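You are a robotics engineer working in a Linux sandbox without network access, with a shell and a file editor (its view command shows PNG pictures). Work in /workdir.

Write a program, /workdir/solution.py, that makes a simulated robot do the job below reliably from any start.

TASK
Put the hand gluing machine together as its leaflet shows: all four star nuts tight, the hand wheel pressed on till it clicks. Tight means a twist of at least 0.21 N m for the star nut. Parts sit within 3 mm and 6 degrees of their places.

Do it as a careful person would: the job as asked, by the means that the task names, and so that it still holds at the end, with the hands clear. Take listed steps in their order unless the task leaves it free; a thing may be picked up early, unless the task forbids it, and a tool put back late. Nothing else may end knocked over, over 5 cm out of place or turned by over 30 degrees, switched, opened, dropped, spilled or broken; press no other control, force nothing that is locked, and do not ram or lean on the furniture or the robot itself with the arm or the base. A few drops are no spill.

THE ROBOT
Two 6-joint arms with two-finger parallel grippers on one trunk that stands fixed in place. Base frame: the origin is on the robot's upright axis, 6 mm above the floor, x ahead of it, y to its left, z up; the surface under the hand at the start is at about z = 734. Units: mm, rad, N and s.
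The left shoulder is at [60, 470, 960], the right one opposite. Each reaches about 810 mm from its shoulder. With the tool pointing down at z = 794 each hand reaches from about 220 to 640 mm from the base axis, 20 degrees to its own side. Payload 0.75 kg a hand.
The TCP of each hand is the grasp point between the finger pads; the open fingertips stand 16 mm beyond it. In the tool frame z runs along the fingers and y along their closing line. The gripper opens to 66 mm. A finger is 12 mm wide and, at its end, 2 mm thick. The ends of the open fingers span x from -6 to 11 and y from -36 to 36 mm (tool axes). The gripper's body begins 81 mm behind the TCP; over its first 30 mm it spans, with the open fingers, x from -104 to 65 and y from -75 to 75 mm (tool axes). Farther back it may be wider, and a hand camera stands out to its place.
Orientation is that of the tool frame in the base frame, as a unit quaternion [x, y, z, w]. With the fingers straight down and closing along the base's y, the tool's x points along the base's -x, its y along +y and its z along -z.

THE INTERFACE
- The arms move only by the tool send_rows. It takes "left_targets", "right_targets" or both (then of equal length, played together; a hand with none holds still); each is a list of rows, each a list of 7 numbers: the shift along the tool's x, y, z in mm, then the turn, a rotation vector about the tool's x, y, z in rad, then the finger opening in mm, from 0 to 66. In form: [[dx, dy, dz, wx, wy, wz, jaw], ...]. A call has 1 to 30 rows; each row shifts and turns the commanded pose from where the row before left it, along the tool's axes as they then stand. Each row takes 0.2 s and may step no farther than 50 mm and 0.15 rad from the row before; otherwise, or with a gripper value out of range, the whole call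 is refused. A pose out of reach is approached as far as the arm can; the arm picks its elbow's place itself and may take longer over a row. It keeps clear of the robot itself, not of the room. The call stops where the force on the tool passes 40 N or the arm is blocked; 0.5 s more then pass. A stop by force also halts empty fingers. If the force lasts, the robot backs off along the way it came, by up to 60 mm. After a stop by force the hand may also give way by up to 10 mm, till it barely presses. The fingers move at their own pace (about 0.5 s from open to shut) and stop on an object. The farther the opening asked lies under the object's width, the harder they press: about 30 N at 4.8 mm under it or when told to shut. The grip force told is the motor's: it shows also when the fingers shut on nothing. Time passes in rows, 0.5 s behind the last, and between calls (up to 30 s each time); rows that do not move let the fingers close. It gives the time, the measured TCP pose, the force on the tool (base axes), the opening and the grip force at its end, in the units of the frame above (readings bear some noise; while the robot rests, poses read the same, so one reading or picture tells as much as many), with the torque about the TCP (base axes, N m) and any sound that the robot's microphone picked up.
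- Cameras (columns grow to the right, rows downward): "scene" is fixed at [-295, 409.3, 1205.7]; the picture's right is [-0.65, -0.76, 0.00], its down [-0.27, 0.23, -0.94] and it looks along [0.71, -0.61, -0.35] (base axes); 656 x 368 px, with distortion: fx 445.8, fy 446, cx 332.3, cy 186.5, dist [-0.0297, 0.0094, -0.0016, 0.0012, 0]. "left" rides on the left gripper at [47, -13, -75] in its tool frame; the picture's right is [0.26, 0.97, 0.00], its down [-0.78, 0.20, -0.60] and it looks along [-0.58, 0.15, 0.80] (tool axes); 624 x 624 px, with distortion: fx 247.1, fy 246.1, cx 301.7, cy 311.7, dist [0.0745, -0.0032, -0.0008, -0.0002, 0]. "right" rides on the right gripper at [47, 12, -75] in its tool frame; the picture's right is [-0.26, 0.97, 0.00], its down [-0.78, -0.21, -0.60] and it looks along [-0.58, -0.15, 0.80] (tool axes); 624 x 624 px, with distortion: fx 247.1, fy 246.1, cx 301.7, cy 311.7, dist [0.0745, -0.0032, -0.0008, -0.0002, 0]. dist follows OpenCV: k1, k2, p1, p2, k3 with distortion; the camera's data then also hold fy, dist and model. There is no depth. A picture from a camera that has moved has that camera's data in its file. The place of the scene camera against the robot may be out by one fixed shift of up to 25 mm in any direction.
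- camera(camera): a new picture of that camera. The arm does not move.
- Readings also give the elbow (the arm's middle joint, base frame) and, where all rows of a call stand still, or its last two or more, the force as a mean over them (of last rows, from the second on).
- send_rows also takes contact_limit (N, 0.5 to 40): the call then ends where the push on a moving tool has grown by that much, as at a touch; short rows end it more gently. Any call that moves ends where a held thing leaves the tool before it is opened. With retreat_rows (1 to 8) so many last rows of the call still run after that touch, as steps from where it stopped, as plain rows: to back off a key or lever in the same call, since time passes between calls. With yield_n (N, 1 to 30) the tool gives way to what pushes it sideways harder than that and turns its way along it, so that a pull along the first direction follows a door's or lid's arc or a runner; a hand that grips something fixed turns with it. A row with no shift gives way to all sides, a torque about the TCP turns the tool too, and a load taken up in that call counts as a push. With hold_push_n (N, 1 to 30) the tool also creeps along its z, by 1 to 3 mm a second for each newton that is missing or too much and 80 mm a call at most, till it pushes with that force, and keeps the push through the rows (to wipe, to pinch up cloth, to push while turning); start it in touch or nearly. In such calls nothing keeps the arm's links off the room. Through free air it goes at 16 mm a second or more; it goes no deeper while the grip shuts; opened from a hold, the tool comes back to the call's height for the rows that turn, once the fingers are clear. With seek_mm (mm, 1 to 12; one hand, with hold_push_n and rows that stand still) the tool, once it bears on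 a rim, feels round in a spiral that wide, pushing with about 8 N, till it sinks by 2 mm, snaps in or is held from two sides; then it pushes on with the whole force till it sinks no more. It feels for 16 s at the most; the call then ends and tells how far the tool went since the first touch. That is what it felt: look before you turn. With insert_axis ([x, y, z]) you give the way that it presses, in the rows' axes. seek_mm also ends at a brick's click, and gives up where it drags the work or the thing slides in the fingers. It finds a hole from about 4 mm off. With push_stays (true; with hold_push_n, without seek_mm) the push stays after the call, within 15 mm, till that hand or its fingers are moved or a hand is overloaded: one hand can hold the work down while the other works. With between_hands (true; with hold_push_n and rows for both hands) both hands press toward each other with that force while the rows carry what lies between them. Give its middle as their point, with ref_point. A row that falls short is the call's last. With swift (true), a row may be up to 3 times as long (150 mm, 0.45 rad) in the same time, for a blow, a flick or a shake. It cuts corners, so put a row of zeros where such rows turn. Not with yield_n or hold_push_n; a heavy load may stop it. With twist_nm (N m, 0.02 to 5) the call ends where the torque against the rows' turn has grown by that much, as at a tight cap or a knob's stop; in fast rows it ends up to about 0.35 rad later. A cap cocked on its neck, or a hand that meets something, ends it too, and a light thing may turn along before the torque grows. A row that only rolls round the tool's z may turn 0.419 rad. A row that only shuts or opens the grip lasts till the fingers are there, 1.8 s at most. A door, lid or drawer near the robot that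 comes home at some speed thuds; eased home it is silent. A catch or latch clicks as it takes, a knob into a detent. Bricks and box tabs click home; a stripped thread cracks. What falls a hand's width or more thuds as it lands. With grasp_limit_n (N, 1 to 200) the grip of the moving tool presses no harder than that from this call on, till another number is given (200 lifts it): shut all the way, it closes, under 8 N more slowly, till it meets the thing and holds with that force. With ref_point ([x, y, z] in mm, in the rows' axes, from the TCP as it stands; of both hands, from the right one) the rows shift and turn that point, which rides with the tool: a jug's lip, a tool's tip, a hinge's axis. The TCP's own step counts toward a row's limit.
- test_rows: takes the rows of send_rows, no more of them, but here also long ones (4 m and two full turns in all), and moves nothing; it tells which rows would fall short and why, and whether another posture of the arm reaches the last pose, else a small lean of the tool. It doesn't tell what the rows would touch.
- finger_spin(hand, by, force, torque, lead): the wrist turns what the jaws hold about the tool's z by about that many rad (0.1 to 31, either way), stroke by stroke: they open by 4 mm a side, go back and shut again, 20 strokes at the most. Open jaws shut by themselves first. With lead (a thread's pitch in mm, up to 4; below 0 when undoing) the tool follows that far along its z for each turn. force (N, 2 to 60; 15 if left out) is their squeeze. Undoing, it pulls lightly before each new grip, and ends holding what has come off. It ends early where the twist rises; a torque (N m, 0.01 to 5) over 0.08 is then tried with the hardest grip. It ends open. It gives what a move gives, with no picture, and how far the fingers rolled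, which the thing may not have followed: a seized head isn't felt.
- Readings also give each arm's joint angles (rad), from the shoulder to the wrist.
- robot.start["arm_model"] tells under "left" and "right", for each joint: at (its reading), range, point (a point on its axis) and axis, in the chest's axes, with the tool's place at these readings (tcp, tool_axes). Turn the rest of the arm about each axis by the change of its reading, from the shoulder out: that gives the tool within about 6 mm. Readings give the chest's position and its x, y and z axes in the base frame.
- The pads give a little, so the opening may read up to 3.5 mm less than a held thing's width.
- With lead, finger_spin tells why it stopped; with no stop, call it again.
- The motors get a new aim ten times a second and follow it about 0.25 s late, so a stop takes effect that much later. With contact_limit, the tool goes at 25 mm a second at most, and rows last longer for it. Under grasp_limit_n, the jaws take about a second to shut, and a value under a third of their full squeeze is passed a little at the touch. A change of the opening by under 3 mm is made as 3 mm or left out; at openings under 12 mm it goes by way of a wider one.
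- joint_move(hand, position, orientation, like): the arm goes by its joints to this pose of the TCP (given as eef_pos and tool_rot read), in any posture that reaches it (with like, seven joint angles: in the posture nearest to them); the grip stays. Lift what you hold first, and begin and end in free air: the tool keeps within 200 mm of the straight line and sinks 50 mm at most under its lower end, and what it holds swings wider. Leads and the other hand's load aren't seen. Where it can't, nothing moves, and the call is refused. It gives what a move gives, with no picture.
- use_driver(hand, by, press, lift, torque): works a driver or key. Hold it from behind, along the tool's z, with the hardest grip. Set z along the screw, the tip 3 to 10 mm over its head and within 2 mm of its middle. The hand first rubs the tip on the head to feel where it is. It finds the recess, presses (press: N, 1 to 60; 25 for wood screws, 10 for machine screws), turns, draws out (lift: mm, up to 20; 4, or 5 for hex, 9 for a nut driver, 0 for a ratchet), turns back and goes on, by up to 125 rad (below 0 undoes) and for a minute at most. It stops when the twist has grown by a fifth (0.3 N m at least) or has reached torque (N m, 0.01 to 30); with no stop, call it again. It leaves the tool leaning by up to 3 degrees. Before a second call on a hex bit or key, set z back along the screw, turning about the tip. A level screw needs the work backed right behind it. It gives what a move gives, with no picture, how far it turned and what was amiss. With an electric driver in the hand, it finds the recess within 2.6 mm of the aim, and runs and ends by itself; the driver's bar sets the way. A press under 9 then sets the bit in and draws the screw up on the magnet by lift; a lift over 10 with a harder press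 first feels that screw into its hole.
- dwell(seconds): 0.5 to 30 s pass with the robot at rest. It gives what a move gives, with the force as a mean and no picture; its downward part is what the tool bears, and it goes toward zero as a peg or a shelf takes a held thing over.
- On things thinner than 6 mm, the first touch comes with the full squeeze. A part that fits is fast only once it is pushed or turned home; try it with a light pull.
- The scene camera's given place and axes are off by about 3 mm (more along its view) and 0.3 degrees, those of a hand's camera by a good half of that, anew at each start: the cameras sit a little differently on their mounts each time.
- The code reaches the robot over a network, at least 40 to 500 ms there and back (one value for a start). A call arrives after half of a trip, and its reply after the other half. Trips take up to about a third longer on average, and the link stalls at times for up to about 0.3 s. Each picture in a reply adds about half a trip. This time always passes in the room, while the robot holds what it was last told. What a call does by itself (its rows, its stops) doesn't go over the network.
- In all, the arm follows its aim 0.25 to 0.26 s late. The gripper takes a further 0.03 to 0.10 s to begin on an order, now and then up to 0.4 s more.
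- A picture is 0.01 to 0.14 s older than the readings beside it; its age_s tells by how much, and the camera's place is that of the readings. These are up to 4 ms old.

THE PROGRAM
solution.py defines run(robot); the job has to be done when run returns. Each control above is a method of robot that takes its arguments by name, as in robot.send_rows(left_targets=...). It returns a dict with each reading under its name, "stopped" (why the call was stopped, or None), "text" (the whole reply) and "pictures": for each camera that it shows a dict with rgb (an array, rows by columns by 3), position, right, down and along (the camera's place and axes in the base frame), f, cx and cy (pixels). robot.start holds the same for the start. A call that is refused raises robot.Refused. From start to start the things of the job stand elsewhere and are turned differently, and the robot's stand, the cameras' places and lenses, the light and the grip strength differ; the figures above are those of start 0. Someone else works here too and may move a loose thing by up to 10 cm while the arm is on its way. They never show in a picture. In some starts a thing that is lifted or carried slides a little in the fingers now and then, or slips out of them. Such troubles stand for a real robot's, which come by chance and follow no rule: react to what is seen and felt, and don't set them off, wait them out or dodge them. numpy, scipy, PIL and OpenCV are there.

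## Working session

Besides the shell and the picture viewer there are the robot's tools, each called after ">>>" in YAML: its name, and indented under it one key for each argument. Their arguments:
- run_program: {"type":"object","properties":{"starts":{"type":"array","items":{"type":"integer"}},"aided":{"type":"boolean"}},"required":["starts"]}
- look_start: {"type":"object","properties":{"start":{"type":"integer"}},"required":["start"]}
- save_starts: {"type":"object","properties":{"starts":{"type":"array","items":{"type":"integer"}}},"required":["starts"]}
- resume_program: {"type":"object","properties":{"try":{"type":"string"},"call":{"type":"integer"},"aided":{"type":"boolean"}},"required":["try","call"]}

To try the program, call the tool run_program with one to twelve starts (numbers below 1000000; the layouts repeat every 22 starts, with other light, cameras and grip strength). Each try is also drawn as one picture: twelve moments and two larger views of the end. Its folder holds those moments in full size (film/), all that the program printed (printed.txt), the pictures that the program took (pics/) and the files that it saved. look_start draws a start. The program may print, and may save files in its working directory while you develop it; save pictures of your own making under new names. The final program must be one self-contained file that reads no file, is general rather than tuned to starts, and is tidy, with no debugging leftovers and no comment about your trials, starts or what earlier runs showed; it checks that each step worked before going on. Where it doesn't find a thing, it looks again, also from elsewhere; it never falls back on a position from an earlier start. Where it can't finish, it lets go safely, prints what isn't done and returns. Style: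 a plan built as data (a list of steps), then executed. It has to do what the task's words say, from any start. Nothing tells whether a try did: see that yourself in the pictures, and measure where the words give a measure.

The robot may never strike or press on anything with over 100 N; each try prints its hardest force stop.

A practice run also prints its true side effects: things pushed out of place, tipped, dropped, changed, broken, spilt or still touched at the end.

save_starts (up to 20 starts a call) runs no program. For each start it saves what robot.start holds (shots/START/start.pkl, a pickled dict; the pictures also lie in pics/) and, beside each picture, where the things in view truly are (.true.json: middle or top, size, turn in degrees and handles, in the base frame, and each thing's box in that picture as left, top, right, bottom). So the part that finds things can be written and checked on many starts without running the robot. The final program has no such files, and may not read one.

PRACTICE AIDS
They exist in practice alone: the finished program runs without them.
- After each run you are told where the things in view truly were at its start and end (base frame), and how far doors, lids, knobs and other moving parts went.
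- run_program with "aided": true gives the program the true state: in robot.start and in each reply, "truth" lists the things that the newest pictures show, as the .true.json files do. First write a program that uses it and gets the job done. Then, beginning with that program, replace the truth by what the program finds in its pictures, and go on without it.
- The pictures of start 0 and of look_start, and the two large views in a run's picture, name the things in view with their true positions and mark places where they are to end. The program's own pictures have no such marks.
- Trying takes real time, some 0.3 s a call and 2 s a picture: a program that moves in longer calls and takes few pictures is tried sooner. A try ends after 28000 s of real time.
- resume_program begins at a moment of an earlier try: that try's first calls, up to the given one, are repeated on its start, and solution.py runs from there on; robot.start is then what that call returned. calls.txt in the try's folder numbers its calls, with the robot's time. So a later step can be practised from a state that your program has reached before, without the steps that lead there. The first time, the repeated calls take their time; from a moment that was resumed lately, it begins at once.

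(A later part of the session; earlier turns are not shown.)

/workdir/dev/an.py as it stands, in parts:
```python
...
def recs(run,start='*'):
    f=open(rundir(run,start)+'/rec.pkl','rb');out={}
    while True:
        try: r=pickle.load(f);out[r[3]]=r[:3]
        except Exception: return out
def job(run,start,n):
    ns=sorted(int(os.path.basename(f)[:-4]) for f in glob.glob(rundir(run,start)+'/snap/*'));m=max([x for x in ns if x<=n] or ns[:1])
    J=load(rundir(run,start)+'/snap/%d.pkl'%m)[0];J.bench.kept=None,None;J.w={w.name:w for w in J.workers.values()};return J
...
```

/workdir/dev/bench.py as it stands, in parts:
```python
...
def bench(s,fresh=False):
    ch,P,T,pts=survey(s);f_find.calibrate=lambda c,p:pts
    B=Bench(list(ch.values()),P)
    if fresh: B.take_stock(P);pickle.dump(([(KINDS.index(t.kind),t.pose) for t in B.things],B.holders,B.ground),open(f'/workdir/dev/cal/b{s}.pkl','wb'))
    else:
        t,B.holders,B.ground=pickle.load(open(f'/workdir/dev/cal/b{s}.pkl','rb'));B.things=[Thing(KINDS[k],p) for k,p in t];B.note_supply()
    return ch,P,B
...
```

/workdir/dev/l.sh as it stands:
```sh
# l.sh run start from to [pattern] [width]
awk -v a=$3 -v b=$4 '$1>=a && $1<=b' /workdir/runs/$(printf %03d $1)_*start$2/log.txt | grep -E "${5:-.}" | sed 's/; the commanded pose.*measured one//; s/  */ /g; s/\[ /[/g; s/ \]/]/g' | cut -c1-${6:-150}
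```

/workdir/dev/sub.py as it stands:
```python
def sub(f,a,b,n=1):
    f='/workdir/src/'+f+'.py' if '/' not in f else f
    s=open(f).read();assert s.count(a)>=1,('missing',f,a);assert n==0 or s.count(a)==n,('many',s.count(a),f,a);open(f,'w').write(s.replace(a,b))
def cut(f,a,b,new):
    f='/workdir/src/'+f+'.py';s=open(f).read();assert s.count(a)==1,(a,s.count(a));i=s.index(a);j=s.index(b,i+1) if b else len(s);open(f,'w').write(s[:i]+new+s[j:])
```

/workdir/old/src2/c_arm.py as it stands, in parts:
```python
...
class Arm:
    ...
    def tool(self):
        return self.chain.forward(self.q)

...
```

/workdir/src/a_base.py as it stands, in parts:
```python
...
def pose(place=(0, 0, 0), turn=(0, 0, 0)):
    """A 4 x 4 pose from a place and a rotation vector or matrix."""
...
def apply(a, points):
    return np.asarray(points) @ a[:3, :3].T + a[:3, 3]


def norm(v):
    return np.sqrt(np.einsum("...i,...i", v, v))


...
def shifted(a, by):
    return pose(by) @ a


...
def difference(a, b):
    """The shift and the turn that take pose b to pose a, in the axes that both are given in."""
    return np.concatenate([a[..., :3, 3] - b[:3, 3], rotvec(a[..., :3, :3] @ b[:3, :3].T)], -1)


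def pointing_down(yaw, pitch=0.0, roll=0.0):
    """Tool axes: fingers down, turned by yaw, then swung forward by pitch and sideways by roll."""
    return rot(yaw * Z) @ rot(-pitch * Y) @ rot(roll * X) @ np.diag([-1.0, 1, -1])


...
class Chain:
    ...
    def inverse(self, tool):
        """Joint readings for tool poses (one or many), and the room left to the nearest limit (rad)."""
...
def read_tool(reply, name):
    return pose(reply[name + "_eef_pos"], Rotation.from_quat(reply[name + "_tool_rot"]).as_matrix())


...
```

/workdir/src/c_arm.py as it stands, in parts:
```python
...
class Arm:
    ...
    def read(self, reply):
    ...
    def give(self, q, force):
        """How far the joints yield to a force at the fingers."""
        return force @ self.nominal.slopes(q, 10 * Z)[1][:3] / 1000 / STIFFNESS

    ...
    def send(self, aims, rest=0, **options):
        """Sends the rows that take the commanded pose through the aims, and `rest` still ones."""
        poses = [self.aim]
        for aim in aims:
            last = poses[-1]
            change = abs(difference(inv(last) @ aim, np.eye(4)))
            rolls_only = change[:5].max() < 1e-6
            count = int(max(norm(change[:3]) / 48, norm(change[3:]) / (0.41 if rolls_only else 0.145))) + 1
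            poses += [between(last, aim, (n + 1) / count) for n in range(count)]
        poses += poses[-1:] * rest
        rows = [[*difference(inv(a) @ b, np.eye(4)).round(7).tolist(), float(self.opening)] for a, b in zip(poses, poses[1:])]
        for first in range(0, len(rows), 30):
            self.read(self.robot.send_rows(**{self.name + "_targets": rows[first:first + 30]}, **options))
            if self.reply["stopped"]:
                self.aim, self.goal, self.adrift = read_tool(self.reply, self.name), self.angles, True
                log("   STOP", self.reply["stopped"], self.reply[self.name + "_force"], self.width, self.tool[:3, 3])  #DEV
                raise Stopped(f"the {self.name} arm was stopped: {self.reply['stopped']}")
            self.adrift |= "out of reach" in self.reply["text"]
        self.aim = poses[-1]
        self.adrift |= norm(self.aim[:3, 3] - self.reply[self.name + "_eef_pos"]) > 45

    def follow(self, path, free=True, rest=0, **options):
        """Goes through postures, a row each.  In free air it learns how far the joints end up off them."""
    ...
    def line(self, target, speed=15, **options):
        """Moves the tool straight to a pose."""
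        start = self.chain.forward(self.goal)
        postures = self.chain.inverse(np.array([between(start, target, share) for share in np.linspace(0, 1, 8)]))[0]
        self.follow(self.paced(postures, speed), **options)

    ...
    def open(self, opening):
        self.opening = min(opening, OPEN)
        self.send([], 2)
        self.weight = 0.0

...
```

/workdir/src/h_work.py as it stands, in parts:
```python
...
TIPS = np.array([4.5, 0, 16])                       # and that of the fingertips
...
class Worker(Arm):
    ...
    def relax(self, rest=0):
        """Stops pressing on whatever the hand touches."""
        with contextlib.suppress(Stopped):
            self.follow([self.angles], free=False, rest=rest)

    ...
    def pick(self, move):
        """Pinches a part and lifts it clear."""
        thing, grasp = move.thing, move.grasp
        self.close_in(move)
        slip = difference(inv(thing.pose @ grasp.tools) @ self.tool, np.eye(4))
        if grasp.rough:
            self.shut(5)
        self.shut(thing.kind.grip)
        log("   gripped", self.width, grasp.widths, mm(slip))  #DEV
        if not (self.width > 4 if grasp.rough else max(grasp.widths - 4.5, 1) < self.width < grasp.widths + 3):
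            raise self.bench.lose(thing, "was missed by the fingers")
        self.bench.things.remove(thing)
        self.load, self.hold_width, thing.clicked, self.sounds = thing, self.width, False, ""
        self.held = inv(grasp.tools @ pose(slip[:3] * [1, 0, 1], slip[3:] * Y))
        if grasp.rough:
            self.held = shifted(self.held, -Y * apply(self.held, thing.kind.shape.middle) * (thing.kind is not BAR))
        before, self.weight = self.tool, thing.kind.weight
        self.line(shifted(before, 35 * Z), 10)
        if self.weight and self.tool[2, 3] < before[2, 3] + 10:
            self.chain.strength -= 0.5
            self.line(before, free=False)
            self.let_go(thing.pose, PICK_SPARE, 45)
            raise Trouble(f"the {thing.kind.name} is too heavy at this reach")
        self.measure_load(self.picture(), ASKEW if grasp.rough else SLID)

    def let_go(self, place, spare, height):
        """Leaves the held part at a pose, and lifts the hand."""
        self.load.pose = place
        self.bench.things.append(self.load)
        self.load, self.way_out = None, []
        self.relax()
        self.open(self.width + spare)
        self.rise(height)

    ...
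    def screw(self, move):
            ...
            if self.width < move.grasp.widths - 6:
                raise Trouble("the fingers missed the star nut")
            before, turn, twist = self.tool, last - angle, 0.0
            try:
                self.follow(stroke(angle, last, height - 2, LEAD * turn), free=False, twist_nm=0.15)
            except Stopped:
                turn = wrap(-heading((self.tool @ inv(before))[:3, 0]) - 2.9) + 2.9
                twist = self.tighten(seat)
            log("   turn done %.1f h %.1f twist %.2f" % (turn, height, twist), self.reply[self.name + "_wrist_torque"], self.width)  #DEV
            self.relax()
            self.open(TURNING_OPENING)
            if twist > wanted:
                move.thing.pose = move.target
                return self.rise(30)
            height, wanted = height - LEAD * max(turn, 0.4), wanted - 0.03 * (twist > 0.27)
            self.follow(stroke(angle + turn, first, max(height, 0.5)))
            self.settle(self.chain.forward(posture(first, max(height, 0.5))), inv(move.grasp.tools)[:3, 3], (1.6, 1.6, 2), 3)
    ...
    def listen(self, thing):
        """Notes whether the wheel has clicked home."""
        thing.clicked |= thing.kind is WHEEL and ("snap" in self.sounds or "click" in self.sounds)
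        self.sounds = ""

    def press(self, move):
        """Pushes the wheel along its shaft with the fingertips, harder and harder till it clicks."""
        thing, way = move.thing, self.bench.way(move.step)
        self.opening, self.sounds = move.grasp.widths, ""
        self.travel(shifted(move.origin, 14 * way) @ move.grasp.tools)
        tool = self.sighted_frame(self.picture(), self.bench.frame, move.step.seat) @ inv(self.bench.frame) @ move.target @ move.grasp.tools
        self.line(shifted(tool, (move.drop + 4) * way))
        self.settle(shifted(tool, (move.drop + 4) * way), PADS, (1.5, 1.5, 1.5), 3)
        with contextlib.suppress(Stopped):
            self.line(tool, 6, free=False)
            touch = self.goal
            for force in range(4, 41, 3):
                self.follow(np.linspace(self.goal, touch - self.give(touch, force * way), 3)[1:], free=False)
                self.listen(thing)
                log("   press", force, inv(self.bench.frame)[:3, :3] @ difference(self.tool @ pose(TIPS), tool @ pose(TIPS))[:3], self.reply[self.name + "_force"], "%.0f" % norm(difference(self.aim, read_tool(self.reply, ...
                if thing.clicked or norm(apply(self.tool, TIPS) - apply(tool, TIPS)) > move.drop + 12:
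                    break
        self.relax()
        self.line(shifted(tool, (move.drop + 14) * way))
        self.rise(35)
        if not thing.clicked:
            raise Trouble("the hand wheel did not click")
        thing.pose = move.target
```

```bash
cd /workdir/dev; bash l.sh 26 31 780 789 . 130| sed "s/\['stops so far.*//"; cat > t31.py <<'E'
# tightening statistics
from an import *
import re
for d in sorted(glob.glob('/workdir/runs/%s'%sys.argv[1])):
    run,s=map(int,re.findall(r'\d+',d));R=recs(run,s);L=open(d+'/log.txt').read().split('\n');out=[];J=None
    for l in L:
        p=l.split()
        if not p or not p[0].isdigit():continue
        n=int(p[0])
        if 'DRIVE star' in l:
            J=J or job(run,s,n);w=J.w[p[4]];g=np.array(re.findall(r'-?[\d.]+',l[l.index('['):]),float);free=[];T=[]
            G=pose(g[:3],rot(g[3:]*DEG)@pointing_down(0))
        def tw():
            r=R[n][2];w.read(r);F=np.array(r[w.name+'_force']);ax=apply(w.tool@inv(G),12*Z)
            return r[w.name+'_wrist_torque'][2],r[w.name+'_wrist_torque'][2]+np.cross(w.tool[:3,3]-ax,F)[2]/1000,norm(F),np.degrees(np.arccos(-w.tool[2,2]))
        if 'tighten 0.04' in l:T=[]
        if 'tighten' in l:T.append(tw())
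        if 'turn done' in l and 'twist 0.00' in l:free.append(tw()[1])
        if 'turn done' in l:h=float(p[5])-.2*float(p[3])
        if 'SEAT star' in l and J and T:
            T=np.array(T);out.append('%2.0f° fr%.2f %.2f/%.2f F%2.0f n%d h%.0f'%(T[-1,3],np.median(free or [0]),T[-2:,0].mean(),T[-2:,1].mean(),T[-1,2],len(T),h));T=[]
    print(run,s,' | '.join(out))
E
python t31.py '02[46]_*'
```

```text
 782 > 20 [-0.1 0.5 2.6 5.5 -6.2 12.] F [2.1 2.4 1.4] w 29.1 
 782 turn done 5.4 h 2.9 twist 0.00 [-0.04, 0.16, 0.04] 29.1
 783 > 1 [0.1 0.2 0.2 0.8 -1. 2.5] F [5.8 6. 2.9] w 29.1 
 785 > 20 [0.7 0.7 -0.4 -0.8 0.4 -3.6] F [-0.9 -1.5 0.] w 42.2 
 785 settle [-0.7 -0.7 0.4 0.9 -0.3 3.6]
 788 STOP stopped in row 5 (right hand): the torque grew by the amount asked [-0.5, 2.6, -1.2] 28.2 [386.8 -105.8 922.4]
24 0  1° fr0.05 0.41/0.41 F13 n6 h1 |  1° fr0.04 0.40/0.40 F 9 n5 h0 | 20° fr0.09 0.42/0.41 F 4 n3 h0 |  1° fr0.04 0.43/0.43 F 1 n2 h0
24 12 40° fr0.14 0.41/0.43 F 8 n2 h0 | 21° fr0.07 0.46/0.50 F13 n8 h-0 |  1° fr0.05 0.40/0.40 F 5 n6 h1 | 20° fr0.06 0.41/0.45 F13 n3 h0
24 13 
24 14  1° fr0.05 0.42/0.42 F16 n6 h1 |  1° fr0.04 0.43/0.43 F10 n6 h1 |  1° fr0.01 0.45/0.45 F 4 n3 h-0 | 10° fr0.06 0.40/0.41 F11 n3 h1
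24 15  1° fr0.04 0.45/0.45 F14 n5 h2 |  1° fr0.03 0.42/0.42 F 2 n6 h0 |  0° fr0.04 0.44/0.44 F 8 n3 h0 |  0° fr0.04 0.40/0.40 F 4 n3 h1
24 16  1° fr0.05 0.44/0.44 F12 n4 h1 |  1° fr0.04 0.41/0.41 F10 n4 h1 | 10° fr0.06 0.42/0.43 F10 n5 h1 |  1° fr0.03 0.44/0.44 F 6 n6 h0
24 17  1° fr0.04 0.41/0.41 F 4 n2 h0 |  0° fr0.03 0.46/0.46 F 4 n5 h0 | 10° fr0.06 0.41/0.41 F 8 n4 h0 |  0° fr0.02 0.42/0.41 F 6 n4 h0
24 19  1° fr0.05 0.40/0.39 F14 n7 h-0 |  9° fr0.03 0.42/0.43 F13 n4 h0 | 10° fr0.06 0.41/0.41 F10 n4 h1 |  0° fr0.05 0.43/0.43 F 6 n5 h0
24 20 10° fr0.05 0.43/0.44 F 5 n5 h0 |  1° fr0.01 0.40/0.40 F 7 n4 h1 |  1° fr0.05 0.43/0.43 F 9 n5 h1 | 10° fr0.08 0.44/0.46 F11 n6 h-0
24 21 
24 3 20° fr0.07 0.40/0.43 F10 n5 h-4 |  1° fr0.05 0.41/0.41 F 2 n12 h-1 |  0° fr0.02 0.41/0.41 F 4 n4 h0 |  1° fr0.03 0.42/0.42 F 2 n5 h2
24 4  0° fr0.04 0.40/0.40 F13 n2 h-1 |  1° fr0.04 0.41/0.40 F13 n2 h1 |  1° fr0.05 0.45/0.45 F 6 n4 h0 |  1° fr0.04 0.42/0.43 F 6 n4 h0
26 1 39° fr0.12 0.46/0.47 F12 n3 h-1 | 39° fr0.12 0.54/0.62 F10 n2 h-3 | 50° fr0.16 0.48/0.53 F12 n2 h3 |  2° fr0.05 0.42/0.42 F28 n3 h0
26 13 41° fr0.12 0.44/0.51 F15 n2 h-8 | 41° fr0.16 0.49/0.56 F15 n3 h1 | 11° fr0.06 0.46/0.48 F23 n3 h-0 |  0° fr0.02 0.40/0.40 F14 n5 h0
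26 18 
26 21  1° fr0.04 0.41/0.41 F12 n5 h1 |  1° fr0.03 0.42/0.43 F 7 n6 h1 | 11° fr0.06 0.40/0.39 F13 n4 h0 |  2° fr0.04 0.40/0.40 F 4 n9 h1
26 24 10° fr0.06 0.42/0.43 F 3 n7 h1 |  1° fr0.04 0.43/0.42 F13 n5 h1 |  1° fr0.05 0.45/0.45 F 7 n4 h0 |  0° fr0.06 0.41/0.41 F 7 n4 h1
26 27 
26 28 41° fr0.11 0.49/0.56 F16 n2 h-0 | 31° fr0.11 0.44/0.51 F16 n5 h-4 |  1° fr0.05 0.40/0.40 F10 n3 h1 |  0° fr0.03 0.40/0.40 F 7 n5 h0
26 29  2° fr0.06 0.42/0.42 F19 n3 h1 |  0° fr0.03 0.45/0.45 F 8 n3 h1 |  1° fr0.03 0.46/0.46 F 3 n4 h0 |  0° fr0.03 0.42/0.42 F 7 n5 h-1
26 30  0° fr0.05 0.44/0.44 F 4 n3 h1 |  1° fr0.04 0.48/0.48 F10 n4 h0 |  0° fr0.04 0.40/0.40 F 6 n5 h1 |  1° fr0.03 0.40/0.40 F 5 n5 h-0
26 31  1° fr0.05 0.43/0.43 F 4 n10 h-0 |  1° fr0.05 0.41/0.40 F 4 n3 h1 | 11° fr0.06 0.41/0.41 F11 n4 h1 |  1° fr0.05 0.40/0.40 F 7 n3 h0
26 34 39° fr0.14 0.44/0.43 F 8 n4 h-0 | 21° fr0.08 0.41/0.46 F15 n3 h-5 |  1° fr0.04 0.42/0.42 F 4 n4 h0 |  1° fr0.05 0.40/0.40 F17 n7 h0
26 39  0° fr0.04 0.42/0.42 F 3 n4 h1 |  0° fr0.03 0.43/0.43 F 7 n6 h1 |  1° fr0.04 0.40/0.40 F 9 n6 h1 |  0° fr0.04 0.41/0.40 F 4 n3 h0
```

```bash
cd /workdir/dev; grep -l -i "crack" ../runs/02[346]*/log.txt; grep -h -o "heard: [a-z, ]*" ../runs/02[346]*/log.txt | sort | uniq -c; cat > /tmp/e.py <<'E'
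from sub import *
sub('c_arm','"_eef_pos"]) > 45','"_eef_pos"]) > 72')
sub('h_work','''        before, self.weight = self.tool, thing.kind.weight
''','''        under_platform = PLATFORM[:, 0].max() + 6 - apply(thing.pose, thing.kind.shape.corners)[:, 0].min()
        if under_platform > 0:
            self.line(shifted(self.tool, (under_platform, 0, 1.5)), 6, free=False)
        before, self.weight = self.tool, thing.kind.weight
''')
cut('h_work','''            touch = self.goal
''','''        self.relax()
        self.line(shifted(tool, (move.drop + 14) * way))''','''            steered = tool
            for force in range(4, 41, 3):
                goal = self.chain.inverse(steered)[0] - self.give(self.angles, force * way)
                self.follow(np.linspace(self.goal, goal, 3)[1:], free=False)
                self.listen(thing)
                stray = apply(self.tool, TIPS) - apply(tool, TIPS)
                log("   press", force, inv(self.bench.frame)[:3, :3] @ stray, self.reply[self.name + "_force"], "%.0f" % norm(difference(self.aim, read_tool(self.reply, self.name))[:3]), thing.clicked)  #DEV
                if thing.clicked or self.adrift or norm(stray) > move.drop + 12:
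                    break
                steered = shifted(steered, (stray @ way * way - stray) / 2)
''')
E
PYTHONPATH=. python /tmp/e.py; sed -n '/def press/,$p' ../src/h_work.py | grep -v DEV; OMP_NUM_THREADS=1 timeout 570 python t16.py "range(0,22,2)" > /tmp/o1 2>&1 & OMP_NUM_THREADS=1 timeout 570 python t16.py "range(1,22,2)" > /tmp/o2 2>&1; wait; cat /tmp/o1 /tmp/o2 | sort -n | cut -c1-330
```

```text
     19 heard: snap
      1 heard: thud
    def press(self, move):
        """Pushes the wheel along its shaft with the fingertips, harder and harder till it clicks."""
        thing, way = move.thing, self.bench.way(move.step)
        self.opening, self.sounds = move.grasp.widths, ""
        self.travel(shifted(move.origin, 14 * way) @ move.grasp.tools)
        tool = self.sighted_frame(self.picture(), self.bench.frame, move.step.seat) @ inv(self.bench.frame) @ move.target @ move.grasp.tools
        self.line(shifted(tool, (move.drop + 4) * way))
        self.settle(shifted(tool, (move.drop + 4) * way), PADS, (1.5, 1.5, 1.5), 3)
        with contextlib.suppress(Stopped):
            self.line(tool, 6, free=False)
            steered = tool
            for force in range(4, 41, 3):
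                goal = self.chain.inverse(steered)[0] - self.give(self.angles, force * way)
                self.follow(np.linspace(self.goal, goal, 3)[1:], free=False)
                self.listen(thing)
                stray = apply(self.tool, TIPS) - apply(tool, TIPS)
                if thing.clicked or self.adrift or norm(stray) > move.drop + 12:
                    break
                steered = shifted(steered, (stray @ way * way - stray) / 2)
        self.relax()
        self.line(shifted(tool, (move.drop + 14) * way))
        self.rise(35)
        if not thing.clicked:
            raise Trouble("the hand wheel did not click")
        thing.pose = move.target
0 21s(5) blo:5r blo:4r>1r pad:6r spr:2l>1r bar:2l>2r bar:4l>2r
1 22s(6) blo:4l>3r rol:(rol)1r>10r>4rv6 blo:5l>2r pad:4l>3r spr:16l~>2r bar:2l>2r nut:2l/6l! nut:1r/5r! com:11rv13
2 13s(4) blo:3r>1r bar:5l>2r
3 22s(6) blo:5l blo:4l>2r blo:4l>1r pad:4l>3r pad:12r~>3r spr:3l>2r spr:4l>1r bar:3l>2r bar:3l>2r nut:6r/1r
4 24s(5) blo:3l>2r blo:6r blo:3r>1r blo:10r~>1r spr:12r~>1r bar:3l>2r bar:5l>2r nut:1l>1r/1r
5 13s(5) blo:4l>1r blo:6l>1r pad:5r>3r bar:3l>2r bar:6r
6 20s(5) blo:3l>2r blo:4l>2r blo:4l>2r blo:4l>1r pad:6l pad:12r~>3r spr:5l spr:2l>1r bar:3l>2r nut:1r/5r!
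7 16s(5) blo:2l>2r blo:5r blo:4l>1r pad:3l>3r spr:2l>1r bar:2l>2r nut:1l>1r/1r
8 14s(5) blo:4r>1r blo:5r>1r pad:9r bar:2l>2r bar:3l>2r
9 17s(5) tro:4r>3r blo:3l>1r blo:5l>1r pad:3l>3r bar:3l>2r bar:5l>2r
10 12s(4) blo:3r>1r bar:10l>2r
11 13s(4) tro:5r blo:3r>1r bar:3l>2r
12 17s(6) blo:5l blo:2l>2r rol:6r blo:4l>2r blo:3l>1r pad:4l>3r bar:2l>2r nut:1r/5r! nut:2l>1r/1r pla:5r
13 22s(6) blo:2l>2r rol:(rol)1r>14rv6 blo:6l blo:4l>3r pad:18r~>3r spr:2l>1r bar:6l>2r nut:2l/6r! nut:1r/5r! nut:11l~>1r/1r com:9r>8rv10 pla:5l
14 13s(4) blo:3r>1r bar:4l>2r whe:3r>1r/4r
15 20s(5) blo:6r blo:10r~>1r pad:5r>3r pad:11r~>3r bar:4l>2r bar:4l>2r
16 16s(4) tro:10r>3r blo:5r spr:3l>1r bar:5r bar:12l~>2r
17 14s(4) pad:5r pad:6r bar:12l~>2r
18 13s(4) tro:5r pad:7r bar:7l>2r whe:6r~>1r/5r!
19 14s(5) blo:4r>1r blo:4r>1r pad:5l>3r bar:2l>2r bar:2l>2r nut:1l>1r/1r whe:2r>1r/4r
20 11s(4) pad:5r pad:5r bar:4l>2r
21 14s(4) rol:5r bar:7l>2r bar:15r~>2r
```

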